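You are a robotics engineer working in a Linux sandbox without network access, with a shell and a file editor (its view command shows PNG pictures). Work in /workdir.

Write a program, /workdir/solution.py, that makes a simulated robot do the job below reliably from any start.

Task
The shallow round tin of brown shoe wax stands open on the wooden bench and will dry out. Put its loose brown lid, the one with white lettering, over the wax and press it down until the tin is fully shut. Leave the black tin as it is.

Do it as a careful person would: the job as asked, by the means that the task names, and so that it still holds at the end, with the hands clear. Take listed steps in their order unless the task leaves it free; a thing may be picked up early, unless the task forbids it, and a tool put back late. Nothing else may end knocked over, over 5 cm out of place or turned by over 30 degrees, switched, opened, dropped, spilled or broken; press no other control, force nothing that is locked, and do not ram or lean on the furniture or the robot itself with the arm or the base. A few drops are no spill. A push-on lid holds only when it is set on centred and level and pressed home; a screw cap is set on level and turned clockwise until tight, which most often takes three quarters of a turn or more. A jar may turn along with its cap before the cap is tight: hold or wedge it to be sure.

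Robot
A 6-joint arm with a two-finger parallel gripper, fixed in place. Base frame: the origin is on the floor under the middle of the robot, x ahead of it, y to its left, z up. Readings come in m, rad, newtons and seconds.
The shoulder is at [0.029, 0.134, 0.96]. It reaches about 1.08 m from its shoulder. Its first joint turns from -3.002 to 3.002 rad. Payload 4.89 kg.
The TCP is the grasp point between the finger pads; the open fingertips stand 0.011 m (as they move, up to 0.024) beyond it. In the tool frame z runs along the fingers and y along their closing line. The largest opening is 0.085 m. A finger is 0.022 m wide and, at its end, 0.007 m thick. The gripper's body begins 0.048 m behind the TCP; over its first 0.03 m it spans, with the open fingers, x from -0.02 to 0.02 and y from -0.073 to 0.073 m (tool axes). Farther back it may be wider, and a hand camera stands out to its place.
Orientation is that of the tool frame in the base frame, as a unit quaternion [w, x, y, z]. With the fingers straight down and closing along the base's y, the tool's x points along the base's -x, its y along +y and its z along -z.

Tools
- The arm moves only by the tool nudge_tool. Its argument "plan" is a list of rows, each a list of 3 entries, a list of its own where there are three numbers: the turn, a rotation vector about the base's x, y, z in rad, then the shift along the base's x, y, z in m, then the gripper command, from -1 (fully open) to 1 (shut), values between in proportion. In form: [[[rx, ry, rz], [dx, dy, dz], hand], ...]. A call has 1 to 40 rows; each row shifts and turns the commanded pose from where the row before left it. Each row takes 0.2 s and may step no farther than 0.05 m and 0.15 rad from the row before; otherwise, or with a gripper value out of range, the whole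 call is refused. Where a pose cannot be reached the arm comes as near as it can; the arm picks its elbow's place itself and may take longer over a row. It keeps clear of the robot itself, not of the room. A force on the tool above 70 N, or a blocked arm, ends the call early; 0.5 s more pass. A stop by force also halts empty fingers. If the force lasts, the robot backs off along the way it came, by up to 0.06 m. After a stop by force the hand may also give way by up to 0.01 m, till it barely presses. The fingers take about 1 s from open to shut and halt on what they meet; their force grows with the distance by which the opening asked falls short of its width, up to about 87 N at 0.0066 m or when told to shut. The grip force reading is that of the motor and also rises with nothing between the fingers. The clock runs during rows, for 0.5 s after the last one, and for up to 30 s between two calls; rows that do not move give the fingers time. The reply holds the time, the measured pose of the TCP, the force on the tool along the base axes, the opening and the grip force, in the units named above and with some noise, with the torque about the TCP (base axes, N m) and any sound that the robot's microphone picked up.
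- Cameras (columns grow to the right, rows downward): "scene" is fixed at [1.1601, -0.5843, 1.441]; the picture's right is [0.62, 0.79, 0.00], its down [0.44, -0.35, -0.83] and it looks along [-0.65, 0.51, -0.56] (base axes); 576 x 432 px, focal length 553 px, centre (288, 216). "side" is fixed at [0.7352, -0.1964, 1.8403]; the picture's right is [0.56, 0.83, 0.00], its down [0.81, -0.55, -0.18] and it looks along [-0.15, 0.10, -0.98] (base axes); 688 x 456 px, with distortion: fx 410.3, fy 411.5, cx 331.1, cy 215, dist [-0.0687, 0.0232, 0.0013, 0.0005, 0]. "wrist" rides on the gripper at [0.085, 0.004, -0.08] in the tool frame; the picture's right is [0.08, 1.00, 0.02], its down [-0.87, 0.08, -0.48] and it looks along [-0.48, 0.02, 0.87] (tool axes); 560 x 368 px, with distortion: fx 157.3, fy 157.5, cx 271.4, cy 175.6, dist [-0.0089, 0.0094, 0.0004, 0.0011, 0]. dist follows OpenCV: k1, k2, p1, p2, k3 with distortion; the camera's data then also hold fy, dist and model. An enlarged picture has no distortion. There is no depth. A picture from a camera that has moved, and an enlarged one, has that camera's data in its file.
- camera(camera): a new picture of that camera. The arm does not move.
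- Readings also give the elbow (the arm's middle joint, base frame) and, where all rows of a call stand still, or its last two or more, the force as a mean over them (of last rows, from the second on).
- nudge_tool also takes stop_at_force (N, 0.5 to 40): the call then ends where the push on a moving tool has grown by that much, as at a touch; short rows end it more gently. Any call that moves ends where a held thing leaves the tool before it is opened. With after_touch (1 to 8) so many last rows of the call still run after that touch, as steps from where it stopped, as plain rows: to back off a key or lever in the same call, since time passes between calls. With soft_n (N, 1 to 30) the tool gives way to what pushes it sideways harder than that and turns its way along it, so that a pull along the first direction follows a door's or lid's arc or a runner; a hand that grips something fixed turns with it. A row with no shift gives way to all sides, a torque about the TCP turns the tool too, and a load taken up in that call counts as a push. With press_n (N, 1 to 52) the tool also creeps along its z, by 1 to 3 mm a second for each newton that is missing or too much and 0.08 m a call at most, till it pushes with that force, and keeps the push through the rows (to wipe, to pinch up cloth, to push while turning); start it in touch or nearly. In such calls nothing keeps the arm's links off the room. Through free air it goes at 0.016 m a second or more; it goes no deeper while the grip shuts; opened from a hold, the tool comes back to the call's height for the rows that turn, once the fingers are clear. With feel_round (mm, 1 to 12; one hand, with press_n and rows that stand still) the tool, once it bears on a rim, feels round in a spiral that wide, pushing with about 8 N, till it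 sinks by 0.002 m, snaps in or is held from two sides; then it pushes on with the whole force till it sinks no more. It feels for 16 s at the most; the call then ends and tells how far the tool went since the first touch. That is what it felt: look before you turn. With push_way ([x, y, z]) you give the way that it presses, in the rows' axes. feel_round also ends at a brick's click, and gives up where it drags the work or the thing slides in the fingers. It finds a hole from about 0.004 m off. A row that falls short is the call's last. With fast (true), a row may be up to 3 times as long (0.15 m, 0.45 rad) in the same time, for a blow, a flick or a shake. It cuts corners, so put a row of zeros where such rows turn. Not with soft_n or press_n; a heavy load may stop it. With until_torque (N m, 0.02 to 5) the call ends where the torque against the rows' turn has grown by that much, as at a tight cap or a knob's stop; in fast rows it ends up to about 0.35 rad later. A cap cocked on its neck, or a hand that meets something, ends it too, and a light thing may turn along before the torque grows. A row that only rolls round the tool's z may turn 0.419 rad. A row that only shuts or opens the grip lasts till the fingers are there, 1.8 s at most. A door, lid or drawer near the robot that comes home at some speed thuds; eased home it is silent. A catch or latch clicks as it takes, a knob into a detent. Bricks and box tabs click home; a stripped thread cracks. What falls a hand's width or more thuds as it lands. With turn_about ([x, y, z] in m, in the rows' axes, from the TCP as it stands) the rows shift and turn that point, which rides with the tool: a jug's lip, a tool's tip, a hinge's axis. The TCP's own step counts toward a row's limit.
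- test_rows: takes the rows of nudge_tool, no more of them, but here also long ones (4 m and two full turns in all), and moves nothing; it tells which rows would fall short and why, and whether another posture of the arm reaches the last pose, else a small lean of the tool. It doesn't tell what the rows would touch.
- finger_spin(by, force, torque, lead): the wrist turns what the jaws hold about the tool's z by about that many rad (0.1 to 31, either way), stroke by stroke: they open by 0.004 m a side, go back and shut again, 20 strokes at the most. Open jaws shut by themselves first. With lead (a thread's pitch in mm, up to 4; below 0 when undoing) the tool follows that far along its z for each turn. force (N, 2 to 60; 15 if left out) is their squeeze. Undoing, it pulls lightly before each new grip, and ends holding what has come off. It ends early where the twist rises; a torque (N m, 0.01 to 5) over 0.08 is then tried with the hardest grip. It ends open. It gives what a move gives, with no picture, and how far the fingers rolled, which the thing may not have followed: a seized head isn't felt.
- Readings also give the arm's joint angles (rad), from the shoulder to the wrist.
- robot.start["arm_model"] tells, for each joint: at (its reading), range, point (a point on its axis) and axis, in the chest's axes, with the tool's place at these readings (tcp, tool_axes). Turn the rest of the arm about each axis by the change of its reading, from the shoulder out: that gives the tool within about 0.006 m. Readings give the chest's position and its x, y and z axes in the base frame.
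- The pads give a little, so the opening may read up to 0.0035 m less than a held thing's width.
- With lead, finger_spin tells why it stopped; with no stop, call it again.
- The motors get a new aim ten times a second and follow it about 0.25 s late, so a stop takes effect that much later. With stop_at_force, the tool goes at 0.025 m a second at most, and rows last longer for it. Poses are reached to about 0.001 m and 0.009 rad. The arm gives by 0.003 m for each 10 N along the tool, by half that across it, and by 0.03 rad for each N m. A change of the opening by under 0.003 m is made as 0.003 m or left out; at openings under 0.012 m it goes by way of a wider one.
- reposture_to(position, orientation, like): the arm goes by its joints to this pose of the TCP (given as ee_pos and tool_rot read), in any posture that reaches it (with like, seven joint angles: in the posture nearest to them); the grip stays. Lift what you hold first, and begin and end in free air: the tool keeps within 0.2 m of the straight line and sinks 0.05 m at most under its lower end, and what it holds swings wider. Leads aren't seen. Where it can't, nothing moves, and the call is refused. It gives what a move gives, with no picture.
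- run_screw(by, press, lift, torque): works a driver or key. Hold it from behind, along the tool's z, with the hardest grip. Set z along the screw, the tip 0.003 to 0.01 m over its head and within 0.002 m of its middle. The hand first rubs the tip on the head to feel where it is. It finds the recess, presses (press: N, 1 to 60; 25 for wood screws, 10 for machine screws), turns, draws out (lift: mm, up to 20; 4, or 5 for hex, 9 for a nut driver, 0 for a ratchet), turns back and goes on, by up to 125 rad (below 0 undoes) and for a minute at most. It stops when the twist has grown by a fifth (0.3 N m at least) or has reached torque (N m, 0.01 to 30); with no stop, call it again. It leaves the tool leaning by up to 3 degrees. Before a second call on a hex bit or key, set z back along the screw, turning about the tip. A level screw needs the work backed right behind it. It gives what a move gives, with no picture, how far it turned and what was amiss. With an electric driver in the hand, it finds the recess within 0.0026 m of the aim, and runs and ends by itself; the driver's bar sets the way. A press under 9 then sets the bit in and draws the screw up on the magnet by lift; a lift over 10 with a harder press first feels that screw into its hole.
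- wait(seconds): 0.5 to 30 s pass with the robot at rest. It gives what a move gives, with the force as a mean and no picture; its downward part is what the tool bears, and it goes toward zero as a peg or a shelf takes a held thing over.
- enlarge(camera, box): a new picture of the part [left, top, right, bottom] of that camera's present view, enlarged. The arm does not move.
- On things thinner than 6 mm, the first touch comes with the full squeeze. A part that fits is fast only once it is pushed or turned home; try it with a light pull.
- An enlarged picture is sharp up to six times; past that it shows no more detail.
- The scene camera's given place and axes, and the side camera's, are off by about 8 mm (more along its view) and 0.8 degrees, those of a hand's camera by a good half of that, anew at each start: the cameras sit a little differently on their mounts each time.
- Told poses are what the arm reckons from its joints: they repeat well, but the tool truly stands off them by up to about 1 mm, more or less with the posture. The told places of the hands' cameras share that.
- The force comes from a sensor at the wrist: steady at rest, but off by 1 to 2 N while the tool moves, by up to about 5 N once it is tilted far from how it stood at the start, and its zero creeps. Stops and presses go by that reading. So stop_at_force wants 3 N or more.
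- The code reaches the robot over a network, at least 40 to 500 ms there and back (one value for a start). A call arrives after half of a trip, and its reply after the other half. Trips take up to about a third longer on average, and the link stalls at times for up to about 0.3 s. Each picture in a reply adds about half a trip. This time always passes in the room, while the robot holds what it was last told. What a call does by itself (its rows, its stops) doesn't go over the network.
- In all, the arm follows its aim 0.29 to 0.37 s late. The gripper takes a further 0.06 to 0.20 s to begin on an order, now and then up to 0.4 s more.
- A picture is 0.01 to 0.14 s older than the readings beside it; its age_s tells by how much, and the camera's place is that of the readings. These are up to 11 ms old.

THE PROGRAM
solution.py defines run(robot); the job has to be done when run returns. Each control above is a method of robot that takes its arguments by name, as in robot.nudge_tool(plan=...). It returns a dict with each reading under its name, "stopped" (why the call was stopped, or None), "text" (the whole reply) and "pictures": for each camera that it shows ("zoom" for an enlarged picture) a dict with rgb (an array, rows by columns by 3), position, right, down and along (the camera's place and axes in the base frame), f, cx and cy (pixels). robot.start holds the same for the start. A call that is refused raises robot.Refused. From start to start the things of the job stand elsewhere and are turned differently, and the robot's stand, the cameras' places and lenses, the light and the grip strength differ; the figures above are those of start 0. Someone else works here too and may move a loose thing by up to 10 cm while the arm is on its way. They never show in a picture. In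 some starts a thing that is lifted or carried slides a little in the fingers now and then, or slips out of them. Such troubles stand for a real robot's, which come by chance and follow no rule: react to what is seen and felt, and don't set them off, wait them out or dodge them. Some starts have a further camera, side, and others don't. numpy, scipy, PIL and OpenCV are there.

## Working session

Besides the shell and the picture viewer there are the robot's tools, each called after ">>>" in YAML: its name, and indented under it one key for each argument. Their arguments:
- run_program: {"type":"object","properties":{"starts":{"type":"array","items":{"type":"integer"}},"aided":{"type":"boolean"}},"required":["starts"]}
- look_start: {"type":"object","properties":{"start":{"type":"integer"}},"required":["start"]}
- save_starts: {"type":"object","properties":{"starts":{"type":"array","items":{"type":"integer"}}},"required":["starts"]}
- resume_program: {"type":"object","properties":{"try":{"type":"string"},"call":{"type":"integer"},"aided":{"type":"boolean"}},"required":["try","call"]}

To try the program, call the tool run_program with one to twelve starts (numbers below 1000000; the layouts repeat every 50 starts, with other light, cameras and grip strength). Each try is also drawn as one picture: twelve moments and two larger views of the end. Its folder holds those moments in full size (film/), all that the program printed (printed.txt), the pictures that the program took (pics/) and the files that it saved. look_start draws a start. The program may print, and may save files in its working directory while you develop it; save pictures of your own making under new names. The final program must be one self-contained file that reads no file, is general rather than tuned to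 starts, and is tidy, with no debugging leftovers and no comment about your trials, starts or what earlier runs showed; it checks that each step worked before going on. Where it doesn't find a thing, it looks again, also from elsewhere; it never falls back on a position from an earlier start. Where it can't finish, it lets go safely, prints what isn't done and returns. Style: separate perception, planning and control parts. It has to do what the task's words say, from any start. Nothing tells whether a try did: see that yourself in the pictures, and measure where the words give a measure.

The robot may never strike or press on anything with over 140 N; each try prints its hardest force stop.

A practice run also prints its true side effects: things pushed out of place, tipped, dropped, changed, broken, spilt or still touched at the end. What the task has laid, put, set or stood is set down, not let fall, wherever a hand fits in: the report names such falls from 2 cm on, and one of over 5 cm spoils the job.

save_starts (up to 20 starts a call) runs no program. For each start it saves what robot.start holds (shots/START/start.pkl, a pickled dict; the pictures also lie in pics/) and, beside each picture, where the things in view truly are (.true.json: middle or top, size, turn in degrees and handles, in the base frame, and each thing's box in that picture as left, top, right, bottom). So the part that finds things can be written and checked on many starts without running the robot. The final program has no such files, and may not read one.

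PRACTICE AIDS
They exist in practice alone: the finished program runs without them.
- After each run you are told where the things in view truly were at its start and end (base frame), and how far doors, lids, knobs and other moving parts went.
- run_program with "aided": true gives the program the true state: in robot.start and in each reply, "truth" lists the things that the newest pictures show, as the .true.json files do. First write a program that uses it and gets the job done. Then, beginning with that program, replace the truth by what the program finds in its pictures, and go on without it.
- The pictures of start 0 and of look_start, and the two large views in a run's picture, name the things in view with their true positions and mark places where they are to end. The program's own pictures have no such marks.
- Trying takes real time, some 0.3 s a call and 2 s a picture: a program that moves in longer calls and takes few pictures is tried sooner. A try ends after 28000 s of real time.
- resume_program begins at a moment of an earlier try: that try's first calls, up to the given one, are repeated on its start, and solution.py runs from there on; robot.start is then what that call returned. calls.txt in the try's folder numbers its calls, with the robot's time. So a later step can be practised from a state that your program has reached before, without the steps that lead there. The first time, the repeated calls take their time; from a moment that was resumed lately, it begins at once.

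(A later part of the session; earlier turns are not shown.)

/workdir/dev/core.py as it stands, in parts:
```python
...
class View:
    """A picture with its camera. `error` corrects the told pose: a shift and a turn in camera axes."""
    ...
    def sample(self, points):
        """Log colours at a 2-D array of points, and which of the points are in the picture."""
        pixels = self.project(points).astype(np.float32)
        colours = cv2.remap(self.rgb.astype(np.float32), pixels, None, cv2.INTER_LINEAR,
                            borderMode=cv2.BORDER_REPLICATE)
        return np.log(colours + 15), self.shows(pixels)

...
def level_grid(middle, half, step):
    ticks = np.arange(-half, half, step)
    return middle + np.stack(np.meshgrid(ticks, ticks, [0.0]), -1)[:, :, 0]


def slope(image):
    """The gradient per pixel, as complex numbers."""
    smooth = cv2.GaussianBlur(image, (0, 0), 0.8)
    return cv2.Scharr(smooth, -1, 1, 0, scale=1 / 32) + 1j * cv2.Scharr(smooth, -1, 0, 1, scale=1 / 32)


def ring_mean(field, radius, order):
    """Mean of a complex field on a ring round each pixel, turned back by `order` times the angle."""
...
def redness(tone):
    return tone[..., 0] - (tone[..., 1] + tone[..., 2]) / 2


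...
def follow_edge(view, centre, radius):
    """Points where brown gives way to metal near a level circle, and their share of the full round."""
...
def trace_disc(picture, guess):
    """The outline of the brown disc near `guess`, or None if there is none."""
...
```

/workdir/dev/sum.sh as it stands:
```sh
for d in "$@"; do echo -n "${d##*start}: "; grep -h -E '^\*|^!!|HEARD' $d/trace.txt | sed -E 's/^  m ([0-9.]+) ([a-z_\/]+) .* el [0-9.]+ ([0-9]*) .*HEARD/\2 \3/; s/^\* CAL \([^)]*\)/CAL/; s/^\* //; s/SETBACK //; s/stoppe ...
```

>>> run_program:
  starts: [1,13,14,16,17,18,19,20,21,22,24,25]
  aided: true

```text
start 1: the program ran to its end; ended at 78 s after 62 calls; force stops 0; side effects: none; picture: runs/010_start1/film.png
truly, at the start (base frame, m): shoe wax tin middle [0.79, -0.389, 0.887], turned -44.0 degrees
truly, at the end (base frame, m): shoe wax tin middle [0.789, -0.388, 0.887], turned -44.0 degrees; wax tin lid middle [0.789, -0.388, 0.899], turned -74.0 degrees; wax tin lid middle [0.854, -0.264, 0.899], turned -92.0 degrees; shoe wax tin middle [0.854, -0.264, 0.887], turned -92.0 degrees; checked napkin middle [1.142, -0.35, 0.879], its own corners [[1.009, -0.223, 0.879], [1.015, -0.483, 0.879], [1.275, -0.477, 0.879], [1.269, -0.217, 0.879]], 100% lying open; flannel middle [1.089, -0.681, 0.882], its own corners [[1.001, -0.568, 0.882], [0.976, -0.763, 0.882], [1.172, -0.79, 0.883], [1.197, -0.594, 0.882]], 100% lying open
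The brown tin is shut.

start 13: the program ran to its end; ended at 76 s after 55 calls; force stops 0; side effects: none; picture: runs/010_start13/film.png
truly, at the start (base frame, m): shoe wax tin middle [0.926, -0.306, 0.88], turned -66.0 degrees
truly, at the end (base frame, m): shoe wax tin middle [0.926, -0.306, 0.88], turned -66.0 degrees; wax tin lid middle [0.926, -0.306, 0.893], turned -71.0 degrees; wax tin lid middle [0.858, -0.061, 0.893], turned -89.0 degrees; shoe wax tin middle [0.858, -0.061, 0.88], turned -89.0 degrees; checked napkin middle [1.156, -0.354, 0.873], its own corners [[1.016, -0.235, 0.873], [1.037, -0.494, 0.873], [1.296, -0.473, 0.873], [1.276, -0.214, 0.873]], 100% lying open; tea towel middle [1.117, 0.012, 0.873], its own corners [[0.987, 0.198, 0.878], [0.998, -0.156, 0.876], [1.228, -0.166, 0.876], [1.218, 0.188, 0.873]], 100% lying open
The brown tin is shut.

start 14: the program ran to its end; ended at 86 s after 55 calls; force stops 0; side effects: none; picture: runs/010_start14/film.png
truly, at the start (base frame, m): shoe wax tin middle [0.95, -0.358, 0.892], turned -165.0 degrees
truly, at the end (base frame, m): shoe wax tin middle [0.951, -0.358, 0.892], turned -165.0 degrees; wax tin lid middle [0.951, -0.358, 0.904], turned -77.0 degrees; checked napkin middle [1.167, -0.384, 0.885], its own corners [[1.037, -0.254, 0.885], [1.038, -0.514, 0.885], [1.298, -0.514, 0.885], [1.297, -0.254, 0.885]], 100% lying open; wax tin lid middle [0.895, -0.03, 0.904], turned -93.0 degrees; shoe wax tin middle [0.895, -0.03, 0.892], turned -93.0 degrees; flannel middle [1.108, -0.714, 0.887], its own corners [[1.022, -0.599, 0.887], [0.993, -0.793, 0.887], [1.189, -0.824, 0.888], [1.218, -0.629, 0.887]], 100% lying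 open; tea towel middle [1.156, -0.016, 0.885], its own corners [[1.04, 0.179, 0.89], [1.025, -0.174, 0.888], [1.253, -0.202, 0.888], [1.27, 0.152, 0.885]], 100% lying open
The brown tin is shut.

start 16: the program ran to its end; ended at 55 s after 54 calls; force stops 0; side effects: none; picture: runs/010_start16/film.png
truly, at the start (base frame, m): shoe wax tin middle [0.809, -0.153, 0.89], turned 124.0 degrees; wax tin lid middle [0.777, -0.407, 0.886], turned -80.0 degrees
truly, at the end (base frame, m): shoe wax tin middle [0.809, -0.153, 0.89], turned 124.0 degrees; wax tin lid middle [0.809, -0.153, 0.903], turned -62.0 degrees; wax tin lid middle [0.822, -0.047, 0.903], turned -88.0 degrees; shoe wax tin middle [0.822, -0.047, 0.89], turned -88.0 degrees; checked napkin middle [1.118, -0.276, 0.883], its own corners [[0.978, -0.157, 0.883], [0.998, -0.416, 0.883], [1.258, -0.396, 0.883], [1.237, -0.136, 0.883]], 100% lying open; tea towel middle [1.078, 0.089, 0.884], its own corners [[0.948, 0.276, 0.888], [0.96, -0.078, 0.886], [1.189, -0.089, 0.886], [1.179, 0.266, 0.883]], 100% lying open
The brown tin is shut.

start 17: the program ran to its end; ended at 58 s after 53 calls; force stops 0; side effects: none; picture: runs/010_start17/film.png
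truly, at the start (base frame, m): shoe wax tin middle [0.864, -0.281, 0.878], turned -97.0 degrees; wax tin lid middle [0.844, -0.1, 0.891], turned -95.0 degrees; shoe wax tin middle [0.844, -0.1, 0.878], turned -95.0 degrees
truly, at the end (base frame, m): shoe wax tin middle [0.865, -0.281, 0.878], turned -97.0 degrees; wax tin lid middle [0.865, -0.281, 0.891], turned -92.0 degrees; wax tin lid middle [0.844, -0.1, 0.891], turned -95.0 degrees; shoe wax tin middle [0.844, -0.1, 0.878], turned -95.0 degrees; checked napkin middle [1.101, -0.463, 0.871], its own corners [[0.977, -0.328, 0.871], [0.965, -0.588, 0.871], [1.225, -0.599, 0.871], [1.236, -0.339, 0.871]], 100% lying open; tea towel middle [1.106, -0.096, 0.871], its own corners [[0.999, 0.105, 0.876], [0.968, -0.247, 0.874], [1.195, -0.286, 0.874], [1.227, 0.067, 0.871]], 100% lying open
The brown tin is shut.

start 18: the program ran to its end; ended at 65 s after 55 calls; force stops 0; side effects: none; picture: runs/010_start18/film.png
truly, at the start (base frame, m): shoe wax tin middle [0.92, -0.106, 0.889], turned -64.0 degrees; wax tin lid middle [0.896, 0.053, 0.901], turned -91.0 degrees; shoe wax tin middle [0.896, 0.053, 0.889], turned -91.0 degrees
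truly, at the end (base frame, m): shoe wax tin middle [0.92, -0.106, 0.889], turned -64.0 degrees; wax tin lid middle [0.92, -0.106, 0.901], turned -73.0 degrees; wax tin lid middle [0.896, 0.053, 0.901], turned -91.0 degrees; shoe wax tin middle [0.896, 0.053, 0.889], turned -91.0 degrees; tea towel middle [1.155, 0.02, 0.882], its own corners [[1.033, 0.211, 0.886], [1.031, -0.143, 0.884], [1.259, -0.162, 0.884], [1.263, 0.192, 0.881]], 100% lying open; checked napkin middle [1.18, -0.347, 0.881], its own corners [[1.045, -0.222, 0.881], [1.056, -0.482, 0.881], [1.315, -0.472, 0.881], [1.305, -0.212, 0.881]], 100% lying open; powder scoop middle [1.026, 0.298, 0.892], turned -58.0 degrees; clothes peg middle [1.336, -0.078, 0.892], turned 91.0 degrees
truly, parts that move: clothes peg jaw turns from 0 (shut) to 19 (open) degrees: -0 at the start, -0 to -0 on the way, -0 at the end; clothes peg jaw turns from 0 (shut) to 19 (open) degrees: -0 at the start, -0 to -0 on the way, -0 at the end
The brown tin is shut.

start 19: the program ran to its end; ended at 65 s after 56 calls; force stops 0; side effects: none; picture: runs/010_start19/film.png
truly, at the start (base frame, m): shoe wax tin middle [0.759, -0.214, 0.887], turned -56.0 degrees; wax tin lid middle [0.774, -0.431, 0.883], turned -104.0 degrees; wax tin lid middle [0.835, -0.105, 0.899], turned -90.0 degrees; shoe wax tin middle [0.835, -0.105, 0.887], turned -90.0 degrees
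truly, at the end (base frame, m): shoe wax tin middle [0.758, -0.214, 0.887], turned -56.0 degrees; wax tin lid middle [0.758, -0.214, 0.899], turned -89.0 degrees; wax tin lid middle [0.835, -0.105, 0.899], turned -90.0 degrees; shoe wax tin middle [0.835, -0.105, 0.887], turned -90.0 degrees; checked napkin middle [1.125, -0.326, 0.879], its own corners [[0.988, -0.202, 0.879], [1.002, -0.462, 0.88], [1.262, -0.449, 0.879], [1.248, -0.189, 0.879]], 100% lying open; tea towel middle [1.095, 0.041, 0.88], its own corners [[0.97, 0.231, 0.885], [0.972, -0.123, 0.883], [1.202, -0.14, 0.883], [1.2, 0.215, 0.88]], 100% lying open
The brown tin is shut.

start 20: the program ran to its end; ended at 107 s after 83 calls; force stops 0; side effects: none; picture: runs/010_start20/film.png
truly, at the start (base frame, m): shoe wax tin middle [0.941, -0.275, 0.882], turned 33.0 degrees; wax tin lid middle [0.833, 0.079, 0.894], turned -85.0 degrees; shoe wax tin middle [0.833, 0.079, 0.882], turned -85.0 degrees; wax tin lid middle [0.823, -0.248, 0.878], turned -89.0 degrees
truly, at the end (base frame, m): shoe wax tin middle [0.941, -0.275, 0.882], turned 33.0 degrees; wax tin lid middle [0.941, -0.275, 0.894], turned -79.0 degrees; checked napkin middle [1.15, -0.21, 0.874], its own corners [[1.003, -0.099, 0.874], [1.039, -0.357, 0.874], [1.297, -0.32, 0.874], [1.26, -0.063, 0.874]], 100% lying open; flannel middle [1.137, -0.545, 0.877], its own corners [[1.035, -0.443, 0.877], [1.033, -0.64, 0.877], [1.232, -0.643, 0.878], [1.233, -0.446, 0.876]], 100% lying open; wax tin lid middle [0.833, 0.079, 0.894], turned -85.0 degrees; shoe wax tin middle [0.833, 0.079, 0.882], turned -85.0 degrees; dosing cup middle [1.29, -0.456, 0.905], turned -102.0 degrees
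truly, parts that move: clothes peg jaw turns from 0 (shut) to 19 (open) degrees: -0 at the start, -0 to -0 on the way, -0 at the end
The brown tin is shut.

start 21: the program ran to its end; ended at 66 s after 57 calls; force stops 0; side effects: none; picture: runs/010_start21/film.png
truly, at the start (base frame, m): shoe wax tin middle [0.888, -0.14, 0.89], turned 135.0 degrees
truly, at the end (base frame, m): shoe wax tin middle [0.888, -0.14, 0.89], turned 134.0 degrees; wax tin lid middle [0.888, -0.14, 0.902], turned -98.0 degrees; wax tin lid middle [0.841, 0.068, 0.902], turned -92.0 degrees; shoe wax tin middle [0.841, 0.068, 0.89], turned -92.0 degrees; tea towel middle [1.1, 0.028, 0.883], its own corners [[0.981, 0.222, 0.888], [0.971, -0.131, 0.886], [1.2, -0.156, 0.886], [1.211, 0.198, 0.883]], 100% lying open; checked napkin middle [1.117, -0.339, 0.883], its own corners [[0.985, -0.211, 0.883], [0.989, -0.471, 0.883], [1.249, -0.467, 0.883], [1.245, -0.207, 0.883]], 100% lying open; clothes peg jaw middle [1.253, -0.075, 0.893], turned to -0.0 degrees (shut 0.0, open 19.0); clothes peg middle [1.263, -0.072, 0.893], turned -91.0 degrees; clothes peg jaw middle [1.256, 0.004, 0.893], turned to -0.0 degrees (shut 0.0, open 19.0); clothes peg middle [1.278, -0.073, 0.893], turned 90.0 degrees; clothes peg middle [1.265, 0.007, 0.893], turned -91.0 degrees; clothes peg jaw middle [1.287, -0.071, 0.893], turned to -0.0 degrees (shut 0.0, open 19.0); clothes peg jaw middle [1.28, 0.004, 0.893], turned to -0.0 degrees (shut 0.0, open 19.0); clothes peg middle [1.303, -0.074, 0.893], turned 89.0 degrees
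truly, parts that move: clothes peg jaw turns from 0 (shut) to 19 (open) degrees: -0 at the start, -0 to -0 on the way, -0 at the end; clothes peg jaw turns from 0 (shut) to 19 (open) degrees: -0 at the start, -0 to -0 on the way, -0 at the end; clothes peg jaw turns from 0 (shut) to 19 (open) degrees: -0 at the start, -0 to -0 on the way, -0 at the end; clothes peg jaw turns from 0 (shut) to 19 (open) degrees: -0 at the start, -0 to -0 on the way, -0 at the end; clothes peg jaw turns from 0 (shut) to 19 (open) degrees: -0 at the start, -0 to -0 on the way, -0 at the end
The brown tin is shut.

start 22: the program ran to its end; ended at 122 s after 163 calls; force stops 0; side effects: none; picture: runs/010_start22/film.png
truly, at the start (base frame, m): shoe wax tin middle [0.751, 0.439, 0.888], turned 44.0 degrees; wax tin lid middle [0.446, 0.614, 0.9], turned -46.0 degrees; shoe wax tin middle [0.446, 0.614, 0.888], turned -46.0 degrees; wax tin lid middle [0.654, 0.336, 0.884], turned -45.0 degrees
truly, at the end (base frame, m): shoe wax tin middle [0.751, 0.439, 0.888], turned 44.0 degrees; wax tin lid middle [0.654, 0.336, 0.884], turned -45.0 degrees; flannel middle [0.918, 0.485, 0.883], its own corners [[0.775, 0.5, 0.883], [0.898, 0.346, 0.883], [1.054, 0.469, 0.884], [0.93, 0.623, 0.883]], 100% lying open; wax tin lid middle [0.446, 0.614, 0.9], turned -46.0 degrees; shoe wax tin middle [0.446, 0.614, 0.888], turned -46.0 degrees; scrubbing brush middle [1.052, 0.237, 0.9], turned -58.0 degrees; checked napkin middle [0.716, 0.752, 0.88], its own corners [[0.532, 0.745, 0.88], [0.724, 0.569, 0.881], [0.9, 0.76, 0.88], [0.709, 0.936, 0.88]], 100% lying open
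Not done: the brown tin is not shut, as the lid has moved.

start 24: the program ran to its end; ended at 64 s after 57 calls; force stops 0; side effects: none; picture: runs/010_start24/film.png
truly, at the start (base frame, m): shoe wax tin middle [0.86, -0.244, 0.894], turned 66.0 degrees
truly, at the end (base frame, m): shoe wax tin middle [0.861, -0.244, 0.894], turned 66.0 degrees; wax tin lid middle [0.861, -0.244, 0.906], turned -89.0 degrees; wax tin lid middle [0.836, -0.036, 0.906], turned -91.0 degrees; shoe wax tin middle [0.836, -0.036, 0.894], turned -91.0 degrees; checked napkin middle [1.123, -0.372, 0.886], its own corners [[0.988, -0.247, 0.886], [0.999, -0.507, 0.886], [1.259, -0.496, 0.886], [1.247, -0.236, 0.886]], 100% lying open; tea towel middle [1.096, -0.005, 0.887], its own corners [[0.973, 0.186, 0.891], [0.972, -0.168, 0.889], [1.201, -0.187, 0.889], [1.203, 0.168, 0.886]], 100% lying open
The brown tin is shut.

start 25: the program ran to its end; ended at 60 s after 54 calls; force stops 0; side effects: none; picture: runs/010_start25/film.png
truly, at the start (base frame, m): shoe wax tin middle [0.966, -0.376, 0.889], turned -174.0 degrees; wax tin lid middle [0.783, -0.43, 0.885], turned -83.0 degrees
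truly, at the end (base frame, m): shoe wax tin middle [0.966, -0.376, 0.889], turned -174.0 degrees; wax tin lid middle [0.966, -0.376, 0.901], turned -74.0 degrees; checked napkin middle [1.164, -0.362, 0.881], its own corners [[1.034, -0.231, 0.881], [1.033, -0.491, 0.881], [1.293, -0.492, 0.881], [1.294, -0.232, 0.881]], 100% lying open; wax tin lid middle [0.86, -0.074, 0.901], turned -93.0 degrees; shoe wax tin middle [0.86, -0.074, 0.889], turned -93.0 degrees; flannel middle [1.103, -0.691, 0.884], its own corners [[1.017, -0.576, 0.884], [0.987, -0.77, 0.884], [1.183, -0.802, 0.885], [1.213, -0.607, 0.884]], 100% lying open; tea towel middle [1.155, 0.006, 0.882], its own corners [[1.04, 0.202, 0.887], [1.023, -0.151, 0.885], [1.251, -0.181, 0.885], [1.27, 0.173, 0.882]], 100% lying open
The brown tin is shut.
```

```bash
cd /workdir && bash dev/sum.sh runs/010*
```

```text
1: CAL r 34.93 misfit 0.16;GRASP lean 15.0;press_home 52 snap;
13: CAL r 34.88 misfit 0.10;GRASP lean 7.5;press_home 25 snap;
14: CAL r 34.84 misfit 0.09;GRASP lean 20.0;press_home 40 snap;
16: CAL r 34.85 misfit 0.11;GRASP lean 0.0;press_home 25 snap;
17: CAL r 34.92 misfit 0.11;GRASP lean 0.0;set_on  snap;
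18: CAL r 34.85 misfit 0.09;GRASP lean 0.0;press_home 25 snap;
19: CAL r 34.88 misfit 0.14;GRASP lean 0.0;press_home 40 snap;
20: CAL r 34.92 misfit 0.13;GRASP lean 10.0;!! set_on a move was cut short ( 4: the held thing left the tool; the commanded pose i;GRASP lean 10.0;press_home 25 snap;
21: CAL r 34.80 misfit 0.10;GRASP lean 0.0;press_home 52 snap;
22: CAL r 34.78 misfit 0.13;GRASP lean 0.0;!! pick_up the lid has moved;GRASP lean 0.0;!! pick_up the lid has moved;GRASP lean 0.0;!! pick_up the lid has moved;GRASP lean 0.0 spin -0.00;!! pick_up the lid has moved;GRASP lean 0.0 spin -0.00;!! pick_up the lid has moved;GRASP lean 0.0 spin -0.00;!! pick_up the lid has moved;GRASP lean 0.0 spin -0.00;!! pick_up the lid has moved;GRASP lean 0.0 spin -0.00;!! pick_up the lid has moved;GRASP lean 0.0;!! pick_up the lid has moved;GRASP lean 0.0 spin -0.00;!! pick_up the lid has moved;GRASP lean 0.0 spin -0.00;!! pick_up the lid has moved;GRASP lean 0.0 spin -0.00;!! pick_up the lid has moved;
24: CAL r 34.93 misfit 0.09;GRASP lean 0.0;press_home 52 snap;
25: CAL r 34.93 misfit 0.08;GRASP lean 25.0;press_home 25 snap;
```

```bash
cd /workdir && sed -n 1,45p runs/010_start22/trace.txt | cut -c1-190; echo; grep -A30 'carry_to_tin' runs/010_start17/trace.txt | cut -c1-170
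```

```text
 see 2 calibrate/search/vantages scene (440.0 620.0 900.0) -> None
 see 3 calibrate/search/vantages scene (668.0 340.0 900.0) -> ('lid', '(660.9 338.4 890.6)', 0.0, 'tool', '(-360.7 19.9 254.9)')
 see 4 calibrate/search/vantages scene (760.0 440.0 900.0) -> ('tin', '(758.0 442.3 897.9)', 0.0, 'tool', '(-457.8 123.8 247.6)')
  m 4.4 calibrate/search (670.7 342.8 1030.7) F [-0.3, 0.1, 0.7] o 0.0851 0.1 el 1.232   
 see 7 calibrate/search wrist (652.7 332.8 900.0) -> ('lid', '(657.4 335.9 878.4)', 0.0, 'tool', '(14.3 0.1 152.3)')
 see 8 calibrate/search wrist (740.7 426.8 900.0) -> ('tin', '(755.5 440.6 884.6)', 0.0, 'tool', '(-120.7 48.4 145.5)')
  m 6.2 calibrate (665.7 339.8 989.0) F [-0.2, -0.2, 0.5] o 0.0851 0.1 el 1.344   
  m 10.0 calibrate (635.0 297.0 977.5) F [0.1, 0.1, -0.1] o 0.0851 0.0 el 1.517   
  m 13.8 calibrate (688.5 270.1 1008.0) F [-0.6, 0.2, 0.0] o 0.0851 0.0 el 1.34   
  m 15.7 calibrate (591.3 358.8 948.5) F [0.4, -0.4, -0.2] o 0.0851 0.1 el 1.588   
  m 17.8 calibrate (617.9 301.7 934.2) F [2.7, 1.5, 0.2] o 0.0851 0.1 el 2.08   
* CAL (2.1 1.2 -9.5 -0.1 -3.0 -0.3) r 34.78 misfit 0.13
  m 19.0 look/locate (617.8 302.1 945.1) F [2.9, 1.3, 0.8] o 0.0851 0.1 el 2.07   
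  m 20.9 look/locate (642.3 325.7 968.1) F [-0.8, 0.2, -0.1] o 0.0851 0.0 el 1.468   
 see 21 look/locate wrist (653.5 335.8 888.1) -> ('lid', '(653.3 335.6 887.7)', 0.0, 'tool', '(14.8 -0.3 80.4)')
 see 23 look wrist (656.3 339.7 896.1) -> ('lid', '(653.3 335.7 887.5)', 0.0, 'tool', '(14.8 -0.4 80.6)')
  m 23.1 look/locate (744.5 430.5 964.5) F [-0.1, 0.0, 0.2] o 0.0851 0.2 el 0.88   
 see 25 look/locate wrist (755.5 440.6 884.6) -> ('tin', '(750.6 438.5 894.4)', 0.0, 'tool', '(9.8 -1.7 70.1)')
  m 25.0 look/locate (642.1 324.7 967.4) F [-0.4, 0.2, 0.1] o 0.0851 0.1 el 1.473   
 see 27 look/locate wrist (653.3 335.7 887.5) -> ('lid', '(653.2 335.9 887.2)', 0.0, 'tool', '(15.4 -0.7 80.3)')
* GRASP lean 0.0 spin 0.00
  m 26.4 pick_up (653.6 336.5 924.3) F [-0.2, -0.3, 0.6] o 0.0851 0.0 el 1.475   
 see 29 pick_up wrist (653.2 335.9 887.2) -> None
!! SETBACK pick_up the lid has moved
  m 27.7 let_go/release (653.4 336.3 924.5) F [-0.3, -0.2, 0.6] o 0.0851 0.2 el 1.475   
  m 28.6 let_go (653.1 336.1 945.8) F [-0.1, -0.1, -0.2] o 0.0851 0.1 el 1.449   
  m 29.4 look/locate (642.9 326.3 967.6) F [-0.3, 0.3, 0.1] o 0.0851 0.0 el 1.461   
 see 33 look/locate wrist (653.2 335.9 887.2) -> ('lid', '(653.3 335.8 887.3)', 0.0, 'tool', '(14.1 0.4 80.3)')
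 see 35 look wrist (656.9 340.3 896.1) -> ('lid', '(653.2 335.7 887.2)', 0.0, 'tool', '(14.1 0.4 80.4)')
  m 31.6 look/locate (739.0 427.6 974.5) F [0.0, 0.1, 0.3] o 0.0851 0.0 el 0.883   
 see 37 look/locate wrist (750.6 438.5 894.4) -> ('tin', '(750.5 438.7 894.5)', 0.0, 'tool', '(16.5 -0.1 79.9)')
  m 33.4 look/locate (642.1 326.1 966.9) F [-0.1, -0.7, -0.1] o 0.0851 0.0 el 1.478   
 see 39 look/locate wrist (653.2 335.7 887.2) -> ('lid', '(653.3 335.9 887.5)', 0.0, 'tool', '(14.2 -0.3 79.5)')
* GRASP lean 0.0 spin 0.00
  m 34.8 pick_up (653.6 336.3 924.8) F [-0.1, -0.1, -0.1] o 0.0851 0.0 el 1.471   
 see 41 pick_up wrist (653.3 335.9 887.5) -> None
!! SETBACK pick_up the lid has moved
  m 36.1 let_go/release (653.5 336.4 924.7) F [-0.3, 0.0, 0.0] o 0.0851 0.1 el 1.471   
  m 36.9 let_go (653.2 336.1 946.1) F [0.4, 0.0, 0.1] o 0.0851 0.1 el 1.445   
  m 37.8 look/locate (641.5 325.9 967.9) F [-0.1, 0.2, -0.3] o 0.0851 0.1 el 1.475   
 see 45 look/locate wrist (653.3 335.9 887.5) -> ('lid', '(653.3 335.7 887.4)', 0.0, 'tool', '(15.0 0.1 80.6)')
 see 47 look wrist (657.5 339.9 896.1) -> ('lid', '(653.4 335.7 887.3)', 0.0, 'tool', '(15.0 0.1 80.7)')
  m 40.0 look/locate (739.9 428.6 974.0) F [-0.5, -0.4, 0.5] o 0.0851 0.1 el 0.881   
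 see 49 look/locate wrist (750.5 438.7 894.5) -> ('tin', '(750.8 438.6 894.5)', 0.0, 'tool', '(14.9 0.4 79.5)')
  m 41.8 look/locate (641.8 325.5 967.3) F [-0.6, -0.2, 0.1] o 0.0851 0.0 el 1.473   

  m 34.9 carry_to_tin (798.5 -362.4 913.4) F [-0.3, -0.4, 0.1] o 0.0769 82.3 el 0.892   
 see 33 carry_to_tin wrist (864.9 -279.8 887.1) -> ('tin', '(864.3 -280.0 885.9)', 0.0, 'tool', '(53.7 -90.7 27.5)')
 see 34 carry_to_tin/held_lid wrist (799.4 -362.1 906.8) -> ('lid', '(799.6 -362.0 905.9)', 0.0, 'tool', '(1.0 -0.6 7.5)')
  m 37.0 set_on (863.6 -280.0 916.1) F [0.2, -0.5, 0.4] o 0.0769 85.2 el 0.702   
 see 36 set_on/held_lid wrist (864.6 -279.5 908.6) -> ('lid', '(864.4 -279.5 908.6)', 0.0, 'tool', '(0.8 -0.6 7.5)')
  m 38.5 set_on (863.7 -281.5 904.7) F [0.4, -0.2, 0.5] o 0.0769 85.1 el 0.728   
  m 39.8 set_on (863.3 -280.4 902.4) F [0.2, -0.1, 0.1] o 0.0769 84.6 el 0.733  stopped in row 3: the force on the tool changed by as much a HEARD snap
 see 39 set_on/held_lid wrist (864.1 -279.9 894.9) -> ('lid', '(864.2 -280.5 895.1)', 0.0, 'tool', '(0.9 -0.0 7.3)')
  m 41.4 set_on/release (863.4 -280.4 902.6) F [0.1, -0.1, 0.8] o 0.0853 0.1 el 0.733   
  m 42.4 locate (863.0 -280.6 937.4) F [0.5, 0.1, -0.3] o 0.0853 0.0 el 0.663   
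  m 43.5 locate (849.6 -278.5 975.4) F [1.0, -0.1, -0.4] o 0.0853 0.1 el 0.681   
 see 43 locate wrist (864.2 -280.5 895.1) -> ('lid', '(864.2 -280.4 894.7)', 0.0, 'tool', '(14.5 -0.3 80.8)')
  m 46.1 press_home (849.7 -278.4 975.3) F [0.8, -0.1, -0.7] o 0.0 64.4 el 0.679   
  m 47.5 press_home (863.9 -280.2 926.7) F [-0.2, 0.1, 0.4] o 0.0 64.0 el 0.682   
  m 49.1 press_home (864.2 -281.1 918.5) F [0.4, -0.2, 1.6] o 0.0 78.9 el 0.696  stopped in row 5: the force on the tool changed by as much a 
  m 51.6 press_home (864.1 -281.1 918.3) F [-2.8, 1.8, 25.2] o 0.0 78.5 el 0.703 25  
  m 52.8 press_home/ease_off (864.3 -280.9 920.2) F [0.0, -0.8, 0.5] o 0.0 64.0 el 0.703   
  m 53.9 press_home/ease_off (864.3 -281.0 936.8) F [0.2, -0.8, 0.1] o 0.0 63.6 el 0.672   
  m 54.8 press_home (864.3 -280.0 936.6) F [0.2, -0.1, 0.3] o 0.0 64.3 el 0.665   
  m 57.1 press_home (864.3 -280.0 936.7) F [0.1, -0.1, 0.3] o 0.0853 0.1 el 0.665   
  m 58.3 press_home/locate (849.1 -278.9 974.6) F [0.4, -0.2, 0.1] o 0.0853 0.1 el 0.667   
 see 53 press_home/locate wrist (864.2 -280.4 894.7) -> ('lid', '(864.7 -280.7 894.6)', 0.0, 'tool', '(16.2 -0.1 79.9)')
```

```bash
cd /workdir && cat > /tmp/v.py <<'E'
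import sys,pickle; sys.path.insert(0,'dev')
import core,cv2,numpy as np
log,tr=pickle.load(open('runs/010_start22/log.pkl','rb'))
for i,(p,g,k,w) in enumerate(tr[:22]): print(i,w,k,np.round(g,3),p['rgb'].shape)
i=[j for j,t in enumerate(tr) if t[3]=='pick_up'][0]
p,g,k,w=tr[i]; o=core.trace_disc(p,g); im=p['rgb'][...,::-1].copy(); raw=im.copy()
if o:
    for q in o.pixels: cv2.circle(im,tuple(int(round(v)) for v in q),1,(0,255,0),-1)
cv2.imwrite('dev/t.png',np.hstack([raw,im]))
E
python3 /tmp/v.py
```

```text
0 calibrate/search/vantages None [0.44 0.62 0.9 ] (432, 576, 3)
1 calibrate/search/vantages lid [0.668 0.34  0.9  ] (432, 576, 3)
2 calibrate/search/vantages tin [0.76 0.44 0.9 ] (432, 576, 3)
3 calibrate/search lid [0.653 0.333 0.9  ] (369, 560, 3)
4 calibrate/search tin [0.741 0.427 0.9  ] (369, 560, 3)
5 calibrate lid [0.657 0.336 0.878] (369, 560, 3)
6 calibrate lid [0.657 0.336 0.878] (369, 560, 3)
7 calibrate lid [0.657 0.336 0.878] (369, 560, 3)
8 calibrate lid [0.657 0.336 0.878] (369, 560, 3)
9 calibrate lid [0.657 0.336 0.878] (369, 560, 3)
10 look/locate lid [0.653 0.336 0.888] (369, 560, 3)
11 look lid [0.656 0.34  0.896] (369, 560, 3)
12 look/locate tin [0.755 0.441 0.885] (369, 560, 3)
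13 look/locate lid [0.653 0.336 0.887] (369, 560, 3)
14 pick_up None [0.653 0.336 0.887] (369, 560, 3)
15 look/locate lid [0.653 0.336 0.887] (369, 560, 3)
16 look lid [0.657 0.34  0.896] (369, 560, 3)
17 look/locate tin [0.751 0.438 0.894] (369, 560, 3)
18 look/locate lid [0.653 0.336 0.887] (369, 560, 3)
19 pick_up None [0.653 0.336 0.888] (369, 560, 3)
20 look/locate lid [0.653 0.336 0.888] (369, 560, 3)
21 look lid [0.658 0.34  0.896] (369, 560, 3)
```

View /workdir/dev/t.png

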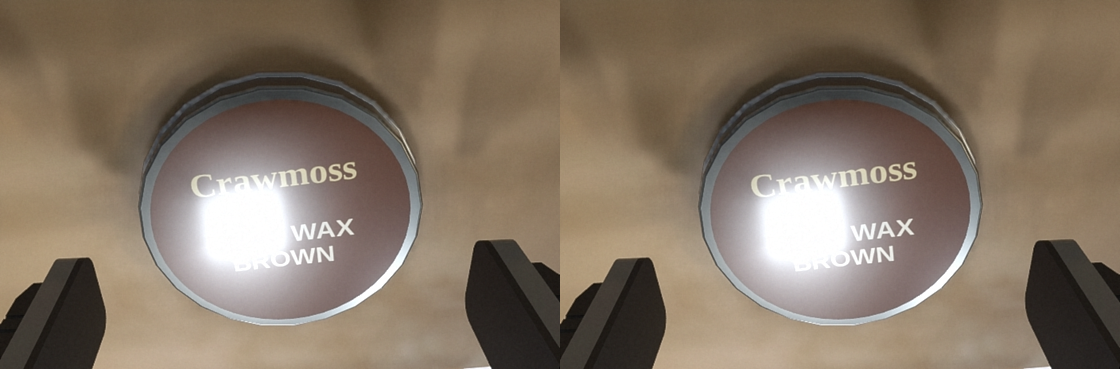

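```bash
cd /workdir && cat > dev/stat.py <<'E'
import sys,pickle,glob; sys.path.insert(0,'dev')
import core,cv2,numpy as np
from core import *
from multiprocessing import Pool
cv2.setNumThreads(1)
def feats(picture,guess):
    view = View(picture); step = 0.0006
    grid = level_grid(guess, 0.075, step)
    tone, seen = view.sample(grid)
    fall = -slope(redness(tone)); fall *= seen / (abs(fall) + 0.02)
    radii = np.arange(0.028, 0.043, step)
    scores = np.array([ring_mean(fall, radius / step, 1) for radius in radii])
    size, row, column = np.unravel_index(scores.argmax(), scores.shape)
    centre, radius = grid[row, column], radii[size]
    edge, share = follow_edge(view, centre, radius)
    face = seen & (np.linalg.norm(grid - centre, axis=-1) < 0.75 * radius)
    if len(edge)<3 or not face.any(): return (scores.max(),share,0,0,0,0,0,0)
    sides, _ = view.sample(centre + (edge - centre) * np.array([0.965, 1.025])[:, None, None])
    inside, outside = redness(sides)
    strokes = cv2.morphologyEx(cv2.GaussianBlur(tone[..., 1], (0, 0), 0.7), cv2.MORPH_TOPHAT, np.ones((9, 9)))
    return (scores.max(),share,np.median(inside-outside),np.median(inside),np.median(redness(tone)[face]),np.percentile(redness(tone)[face],85),np.percentile(strokes[face],93),np.median(tone[face].mean(-1)))
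def one(f):
    log,tr=pickle.load(open(f,'rb'))
    return [(f.split('/')[1],i,w,k,feats(p,g)) for i,(p,g,k,w) in enumerate(tr[:40])]
if __name__=='__main__':
    fs=[f for f in sorted(glob.glob('runs/*/log.pkl')) if int(f.split('/')[1][:3])>=5]
    R=sum(Pool().map(one,fs),[]); pickle.dump(R,open('/tmp/stat.pkl','wb'))
    print('ring share in-out inside facemed face85 letter bright')
    for k in ('lid','tin',None):
        A=np.array([r[4] for r in R if r[3]==k]); print(k,len(A)); print(np.round(np.percentile(A,[0,1,5,50,95,99,100],axis=0),2))
    for r in R:
        if r[3] is None and r[4][1]>0.3: print(r[:3],np.round(r[4],2))
E
nproc; time python3 dev/stat.py 2>&1 | tail -70
```

```text
2
('007_start5', 11, 'look') [0.31 0.52 0.27 0.35 0.04 0.11 0.7  4.11]
('007_start6', 0, 'calibrate/search/vantages') [ 0.28  0.55  0.26  0.28 -0.02  0.03  0.85  4.01]
('007_start7', 0, 'calibrate/search/vantages') [ 0.22  0.47  0.29  0.31 -0.    0.04  0.92  3.99]
('007_start7', 4, 'calibrate/search') [ 0.25  0.51  0.29  0.27 -0.07 -0.01  0.93  3.86]
('007_start7', 12, 'look') [ 0.31  0.51  0.33  0.29 -0.07 -0.    0.75  3.92]
('007_start8', 0, 'calibrate/search/vantages') [ 0.23  0.52  0.28  0.29 -0.03 -0.01  0.77  4.29]
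('007_start8', 5, 'calibrate/search') [ 0.28  0.52  0.3   0.3  -0.06  0.    0.86  3.97]
('008_start10', 0, 'calibrate/search/vantages') [ 0.23  0.52  0.26  0.31 -0.01  0.06  0.79  4.14]
('008_start10', 5, 'calibrate/search') [0.27 0.42 0.24 0.3  0.02 0.07 0.85 3.97]
('008_start12', 0, 'calibrate/search/vantages') [ 0.21  0.5   0.25  0.29 -0.01  0.03  0.8   4.28]
('008_start12', 5, 'calibrate/search') [ 0.27  0.46  0.25  0.28 -0.    0.05  0.85  3.83]
('008_start23', 0, 'calibrate/search/vantages') [ 0.17  0.42  0.14  0.36 -0.09 -0.    0.76  4.13]
('008_start23', 1, 'calibrate/search/vantages') [0.29 0.51 0.11 0.04 0.   0.03 0.14 5.39]
('008_start23', 14, 'look') [ 0.34  0.51  0.32  0.29 -0.07  0.    0.72  4.07]
('008_start23', 21, 'look') [ 0.3   0.51  0.32  0.29 -0.07 -0.    0.77  3.93]
('008_start23', 27, 'look') [ 0.32  0.52  0.32  0.29 -0.07 -0.    0.76  3.98]
('008_start23', 34, 'look') [ 0.31  0.52  0.32  0.29 -0.07 -0.    0.78  4.04]
('008_start7', 0, 'calibrate/search/vantages') [ 0.22  0.47  0.29  0.31 -0.    0.04  0.92  3.99]
('008_start7', 4, 'calibrate/search') [ 0.24  0.5   0.29  0.27 -0.07 -0.    0.89  3.86]
('008_start7', 12, 'look') [ 0.31  0.5   0.32  0.29 -0.08 -0.01  0.74  4.03]
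('008_start7', 18, 'look') [ 0.3   0.52  0.31  0.29 -0.08 -0.01  0.82  3.95]
('008_start7', 24, 'look') [ 0.29  0.52  0.31  0.29 -0.08 -0.01  0.82  3.97]
('008_start7', 30, 'look') [ 0.28  0.52  0.32  0.29 -0.08 -0.01  0.83  3.95]
('009_start0', 0, 'calibrate/search/vantages') [0.27 0.51 0.37 0.47 0.06 0.11 0.83 4.18]
('009_start0', 4, 'calibrate/search') [0.3  0.51 0.34 0.43 0.04 0.12 0.95 3.96]
('009_start0', 19, 'look') [0.26 0.49 0.34 0.42 0.03 0.11 0.87 4.01]
('009_start0', 24, 'look') [0.23 0.48 0.34 0.43 0.04 0.11 0.85 4.05]
('009_start0', 32, 'look') [0.26 0.49 0.34 0.42 0.03 0.11 0.88 4.03]
('009_start0', 34, 'look') [0.21 0.47 0.34 0.4  0.04 0.12 0.85 4.09]
('009_start15', 0, 'calibrate/search/vantages') [ 0.18  0.5   0.25  0.26 -0.05 -0.    0.9   4.05]
('009_start15', 39, 'look') [ 0.25  0.49  0.26  0.27 -0.03  0.02  0.88  3.96]
('009_start3', 0, 'calibrate/search/vantages') [ 0.32  0.55  0.27  0.2  -0.09 -0.04  0.8   4.22]
('009_start3', 11, 'look') [ 0.3   0.52  0.26  0.21 -0.08 -0.02  0.73  4.09]
('009_start3', 19, 'look') [ 0.28  0.5   0.26  0.22 -0.07 -0.03  0.86  3.94]
('009_start3', 23, 'look') [ 0.27  0.5   0.24  0.21 -0.07 -0.03  0.83  4.  ]
('009_start3', 31, 'look') [ 0.29  0.51  0.25  0.22 -0.07 -0.03  0.84  4.02]
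('009_start3', 34, 'look') [ 0.27  0.49  0.25  0.21 -0.06 -0.03  0.83  4.  ]
('009_start4', 11, 'look') [ 0.29  0.52  0.27  0.25 -0.08 -0.02  0.77  4.03]
('009_start4', 20, 'look') [ 0.18  0.48  0.25  0.25 -0.09 -0.02  0.91  3.89]
('009_start4', 27, 'carry_to_tin') [0.39 0.5  0.36 0.38 0.35 0.4  0.05 4.05]
('010_start1', 0, 'calibrate/search/vantages') [ 0.23  0.52  0.3   0.25 -0.09 -0.04  0.94  3.94]
('010_start1', 2, 'calibrate/search/vantages') [0.27 0.4  0.18 0.09 0.   0.06 0.23 5.08]
('010_start13', 0, 'calibrate/search/vantages') [ 0.28  0.48  0.33  0.33 -0.04 -0.02  0.73  4.13]
('010_start13', 3, 'calibrate/search') [ 0.22  0.49  0.28  0.26 -0.1  -0.02  0.93  3.94]
('010_start13', 11, 'look') [ 0.3   0.51  0.32  0.3  -0.08 -0.02  0.73  4.15]
('010_start14', 0, 'calibrate/search/vantages') [ 0.26  0.51  0.27  0.26 -0.09 -0.03  0.87  4.17]
('010_start14', 5, 'calibrate/search') [ 0.27  0.51  0.27  0.19 -0.12 -0.07  0.88  3.81]
('010_start16', 0, 'calibrate/search/vantages') [ 0.27  0.52  0.26  0.23 -0.06 -0.04  0.72  4.3 ]
('010_start16', 12, 'look') [ 0.33  0.53  0.27  0.27 -0.02  0.03  0.66  4.29]
('010_start17', 0, 'calibrate/search/vantages') [ 0.11  0.48  0.24  0.23 -0.08 -0.02  0.98  3.97]
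('010_start18', 0, 'calibrate/search/vantages') [ 0.21  0.5   0.29  0.34 -0.02  0.04  0.88  3.92]
('010_start18', 3, 'calibrate/search') [ 0.27  0.51  0.27  0.29 -0.02  0.03  0.84  3.95]
('010_start19', 0, 'calibrate/search/vantages') [ 0.22  0.52  0.28  0.27 -0.07 -0.02  0.86  4.13]
('010_start19', 5, 'calibrate/search') [ 0.25  0.49  0.3   0.27 -0.09 -0.04  0.86  4.09]
('010_start20', 0, 'calibrate/search/vantages') [0.19 0.52 0.26 0.35 0.04 0.09 0.83 4.05]
('010_start20', 5, 'calibrate/search') [0.26 0.44 0.27 0.34 0.01 0.07 0.75 3.95]
('010_start20', 14, 'look') [0.31 0.51 0.28 0.34 0.03 0.09 0.72 4.19]
('010_start20', 20, 'look/locate/search') [0.3  0.51 0.28 0.35 0.03 0.08 0.81 4.03]
('010_start20', 23, 'look') [0.32 0.54 0.29 0.35 0.06 0.1  0.53 4.33]
('010_start21', 3, 'calibrate/search') [ 0.25  0.51  0.26  0.3  -0.02  0.04  0.86  3.97]
('010_start22', 0, 'calibrate/search/vantages') [ 0.29  0.52  0.29  0.22 -0.1  -0.05  0.81  4.14]
('010_start22', 14, 'pick_up') [0.68 1.   0.19 0.14 0.02 0.14 0.13 5.31]
('010_start22', 19, 'pick_up') [0.68 1.   0.19 0.14 0.02 0.14 0.13 5.32]
('010_start22', 24, 'pick_up') [0.69 1.   0.19 0.14 0.02 0.14 0.13 5.3 ]
('010_start22', 29, 'pick_up') [0.67 1.   0.19 0.14 0.02 0.15 0.14 5.24]
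('010_start22', 34, 'pick_up') [0.68 1.   0.19 0.14 0.02 0.15 0.13 5.31]
('010_start22', 39, 'pick_up') [0.68 1.   0.19 0.14 0.02 0.15 0.14 5.25]
('010_start24', 12, 'look') [0.32 0.51 0.26 0.33 0.03 0.09 0.71 4.23]
('010_start25', 0, 'calibrate/search/vantages') [ 0.17  0.49  0.24  0.21 -0.08 -0.04  0.92  4.05]
('010_start25', 1, 'calibrate/search/vantages') [ 0.16  0.47  0.21  0.2  -0.08 -0.07  0.04  5.5 ]
real	1m50.132s
user	3m24.897s
sys	0m3.901s
```

```bash
cd /workdir && mv dev/stat.py dev/tstat.py && cat > /tmp/s2.py <<'E'
import pickle,numpy as np
R=pickle.load(open('/tmp/stat.pkl','rb'))
np.set_printoptions(suppress=True,linewidth=150)
print('ring share in-out inside facemed face85 letter bright')
for k in ('lid','tin',None):
    A=np.array([r[4] for r in R if r[3]==k and not (k is None and r[0]=='010_start22')]); print(k,len(A)); print(np.round(np.percentile(A,[0,1,5,50,95,99,100],axis=0),2))
print('marginal')
for r in R:
    f=r[4]
    if r[3] and (f[0]<0.42 or f[1]<0.58 or f[2]<0.16 or f[4]<0.2 or 0.09<f[6]<0.3 or f[7]>4.9) or (r[3] is None and (f[0]>0.35 or f[1]>0.56 or f[4]>0.09 or f[7]>4.8)): print(r[:4],np.round(f,2))
E
python3 /tmp/s2.py | cut -c1-150 | head -90
```

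```text
ring share in-out inside facemed face85 letter bright
lid 746
[[0.39 0.57 0.18 0.16 0.15 0.2  0.33 3.72]
 [0.43 0.71 0.28 0.25 0.17 0.29 0.36 3.85]
 [0.65 0.82 0.33 0.32 0.22 0.34 0.47 3.92]
 [0.82 1.   0.44 0.44 0.42 0.5  0.67 4.12]
 [0.85 1.   0.53 0.54 0.53 0.61 0.74 4.55]
 [0.86 1.   0.57 0.57 0.56 0.65 0.76 4.85]
 [0.87 1.   0.61 0.6  0.61 0.67 0.79 4.96]]
tin 196
[[0.41 0.52 0.26 0.21 0.15 0.21 0.   3.8 ]
 [0.42 0.54 0.3  0.28 0.19 0.28 0.   3.82]
 [0.54 0.71 0.31 0.31 0.25 0.32 0.01 3.92]
 [0.75 1.   0.38 0.4  0.4  0.43 0.02 4.29]
 [0.79 1.   0.46 0.51 0.51 0.53 0.05 4.63]
 [0.81 1.   0.48 0.52 0.54 0.56 0.06 4.69]
 [0.82 1.   0.51 0.57 0.57 0.59 0.07 4.75]]
None 115
[[ 0.07  0.    0.    0.   -0.12 -0.07  0.    0.  ]
 [ 0.07  0.    0.    0.01 -0.1  -0.07  0.    0.51]
 [ 0.08  0.06  0.04  0.07 -0.09 -0.04  0.01  3.72]
 [ 0.26  0.49  0.27  0.29 -0.02  0.03  0.79  4.03]
 [ 0.32  0.53  0.34  0.42  0.33  0.36  0.94  4.96]
 [ 0.37  0.55  0.39  0.47  0.36  0.44  1.    5.39]
 [ 0.39  0.55  0.48  0.47  0.47  0.5   1.    5.5 ]]
marginal
('005_start23', 1, 'calibrate/search/vantages', None) [0.29 0.51 0.11 0.04 0.   0.03 0.14 5.39]
('005_start23', 3, 'calibrate/search/vantages', None) [0.1  0.15 0.32 0.31 0.34 0.36 0.01 4.63]
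('005_start28', 11, 'locate', None) [0.23 0.38 0.39 0.37 0.36 0.39 0.05 3.95]
('006_start1', 2, 'calibrate/search/vantages', None) [0.27 0.4  0.18 0.09 0.   0.06 0.23 5.08]
('006_start1', 20, 'carry_to_tin', 'tin') [0.42 0.53 0.34 0.33 0.31 0.33 0.02 4.08]
('006_start12', 20, 'pick_up', 'lid') [0.41 0.69 0.3  0.35 0.26 0.43 0.55 4.32]
('006_start12', 24, 'pick_up', 'lid') [0.41 0.7  0.31 0.36 0.26 0.42 0.56 4.3 ]
('006_start12', 26, 'look', 'lid') [0.42 0.74 0.3  0.34 0.33 0.41 0.67 4.16]
('006_start12', 28, 'pick_up', 'lid') [0.4  0.7  0.3  0.36 0.27 0.43 0.58 4.29]
('006_start12', 32, 'pick_up', 'lid') [0.39 0.7  0.31 0.36 0.27 0.44 0.58 4.3 ]
('006_start12', 36, 'pick_up', None) [0.38 0.41 0.29 0.36 0.29 0.44 0.59 4.19]
('007_start11', 17, 'look/locate', None) [0.29 0.33 0.48 0.47 0.47 0.5  0.67 4.13]
('007_start2', 1, 'calibrate/search/vantages', 'lid') [0.63 1.   0.18 0.16 0.15 0.2  0.39 4.77]
('007_start2', 2, 'calibrate/search/vantages', 'tin') [0.59 0.9  0.26 0.24 0.16 0.24 0.01 4.64]
('007_start2', 17, 'set_on/held_lid', 'lid') [0.75 1.   0.32 0.29 0.19 0.31 0.42 4.32]
('007_start3', 17, 'carry_to_tin/held_lid', 'lid') [0.72 0.9  0.28 0.21 0.17 0.37 0.5  4.27]
('007_start3', 18, 'set_on/held_lid', 'lid') [0.75 0.96 0.31 0.25 0.15 0.36 0.47 4.4 ]
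('007_start3', 19, 'set_on/held_lid', 'lid') [0.75 0.94 0.32 0.25 0.16 0.36 0.48 4.39]
('007_start8', 17, 'carry_to_tin/held_lid', 'lid') [0.74 0.92 0.38 0.37 0.19 0.35 0.44 4.59]
('007_start8', 18, 'set_on/held_lid', 'lid') [0.77 0.97 0.38 0.38 0.15 0.28 0.35 4.61]
('007_start8', 19, 'set_on/held_lid', 'lid') [0.76 0.94 0.4  0.4  0.16 0.3  0.37 4.63]
('007_start9', 2, 'calibrate/search/vantages', None) [0.1  0.14 0.28 0.24 0.24 0.26 0.01 4.91]
('008_start10', 19, 'look', None) [0.08 0.07 0.26 0.32 0.08 0.32 0.12 5.08]
('008_start23', 1, 'calibrate/search/vantages', None) [0.29 0.51 0.11 0.04 0.   0.03 0.14 5.39]
('008_start23', 3, 'calibrate/search/vantages', None) [0.1  0.15 0.32 0.31 0.34 0.36 0.01 4.63]
('009_start3', 17, 'carry_to_tin/held_lid', 'lid') [0.73 0.92 0.28 0.22 0.17 0.38 0.51 4.19]
('009_start4', 27, 'carry_to_tin', None) [0.39 0.5  0.36 0.38 0.35 0.4  0.05 4.05]
('009_start4', 29, 'carry_to_tin/<genexpr>', None) [0.12 0.17 0.32 0.33 0.36 0.39 0.01 4.64]
('010_start1', 2, 'calibrate/search/vantages', None) [0.27 0.4  0.18 0.09 0.   0.06 0.23 5.08]
('010_start1', 3, 'calibrate/search', None) [0.1  0.14 0.25 0.26 0.29 0.3  0.01 4.84]
('010_start1', 18, 'carry_to_tin', 'tin') [0.41 0.54 0.34 0.33 0.31 0.33 0.02 4.12]
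('010_start14', 13, 'look', 'tin') [0.41 0.52 0.45 0.36 0.36 0.38 0.04 4.1 ]
('010_start14', 14, 'pick_up', 'lid') [0.72 0.83 0.44 0.34 0.17 0.44 0.49 4.58]
('010_start16', 1, 'calibrate/search/vantages', 'lid') [0.48 0.57 0.45 0.38 0.36 0.39 0.67 4.52]
('010_start18', 17, 'carry_to_tin/held_lid', 'lid') [0.75 1.   0.26 0.27 0.19 0.38 0.44 4.35]
('010_start18', 18, 'set_on/held_lid', 'lid') [0.74 1.   0.3  0.3  0.15 0.26 0.33 4.48]
('010_start18', 19, 'set_on/held_lid', 'lid') [0.77 1.   0.3  0.31 0.18 0.29 0.36 4.44]
('010_start22', 10, 'look/locate', 'lid') [0.66 0.8  0.42 0.37 0.17 0.33 0.37 4.85]
('010_start22', 11, 'look', 'lid') [0.65 0.8  0.41 0.37 0.17 0.33 0.38 4.86]
('010_start22', 12, 'look/locate', 'tin') [0.66 0.88 0.37 0.34 0.19 0.32 0.01 4.75]
('010_start22', 13, 'look/locate', 'lid') [0.64 0.8  0.42 0.38 0.18 0.34 0.39 4.85]
('010_start22', 14, 'pick_up', None) [0.68 1.   0.19 0.14 0.02 0.14 0.13 5.31]
('010_start22', 15, 'look/locate', 'lid') [0.64 0.8  0.41 0.37 0.17 0.33 0.36 4.82]
('010_start22', 16, 'look', 'lid') [0.64 0.8  0.41 0.37 0.16 0.33 0.36 4.89]
('010_start22', 18, 'look/locate', 'lid') [0.65 0.81 0.42 0.39 0.19 0.35 0.39 4.76]
('010_start22', 19, 'pick_up', None) [0.68 1.   0.19 0.14 0.02 0.14 0.13 5.32]
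('010_start22', 20, 'look/locate', 'lid') [0.65 0.8  0.42 0.38 0.19 0.35 0.4  4.87]
('010_start22', 21, 'look', 'lid') [0.65 0.8  0.42 0.38 0.18 0.34 0.39 4.79]
('010_start22', 23, 'look/locate', 'lid') [0.66 0.8  0.42 0.38 0.18 0.34 0.37 4.8 ]
('010_start22', 24, 'pick_up', None) [0.69 1.   0.19 0.14 0.02 0.14 0.13 5.3 ]
('010_start22', 25, 'look/locate', 'lid') [0.65 0.81 0.42 0.37 0.17 0.33 0.38 4.78]
('010_start22', 26, 'look', 'lid') [0.65 0.8  0.42 0.37 0.17 0.33 0.37 4.91]
('010_start22', 28, 'look/locate', 'lid') [0.64 0.8  0.42 0.38 0.18 0.34 0.38 4.87]
('010_start22', 29, 'pick_up', None) [0.67 1.   0.19 0.14 0.02 0.15 0.14 5.24]
('010_start22', 30, 'look/locate', 'lid') [0.65 0.8  0.42 0.38 0.18 0.34 0.37 4.8 ]
('010_start22', 31, 'look', 'lid') [0.66 0.8  0.42 0.37 0.17 0.33 0.38 4.85]
('010_start22', 33, 'look/locate', 'lid') [0.65 0.8  0.42 0.37 0.18 0.34 0.39 4.87]
('010_start22', 34, 'pick_up', None) [0.68 1.   0.19 0.14 0.02 0.15 0.13 5.31]
('010_start22', 35, 'look/locate', 'lid') [0.65 0.8  0.41 0.37 0.17 0.33 0.37 4.82]
('010_start22', 36, 'look', 'lid') [0.63 0.78 0.42 0.38 0.17 0.33 0.36 4.96]
('010_start22', 38, 'look/locate', 'lid') [0.66 0.8  0.42 0.37 0.17 0.33 0.38 4.82]
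('010_start22', 39, 'pick_up', None) [0.68 1.   0.19 0.14 0.02 0.15 0.14 5.25]
('010_start25', 1, 'calibrate/search/vantages', None) [ 0.16  0.47  0.21  0.2  -0.08 -0.07  0.04  5.5 ]
('010_start25', 2, 'calibrate/search/vantages', 'tin') [0.6  0.88 0.28 0.21 0.15 0.21 0.01 4.56]
```

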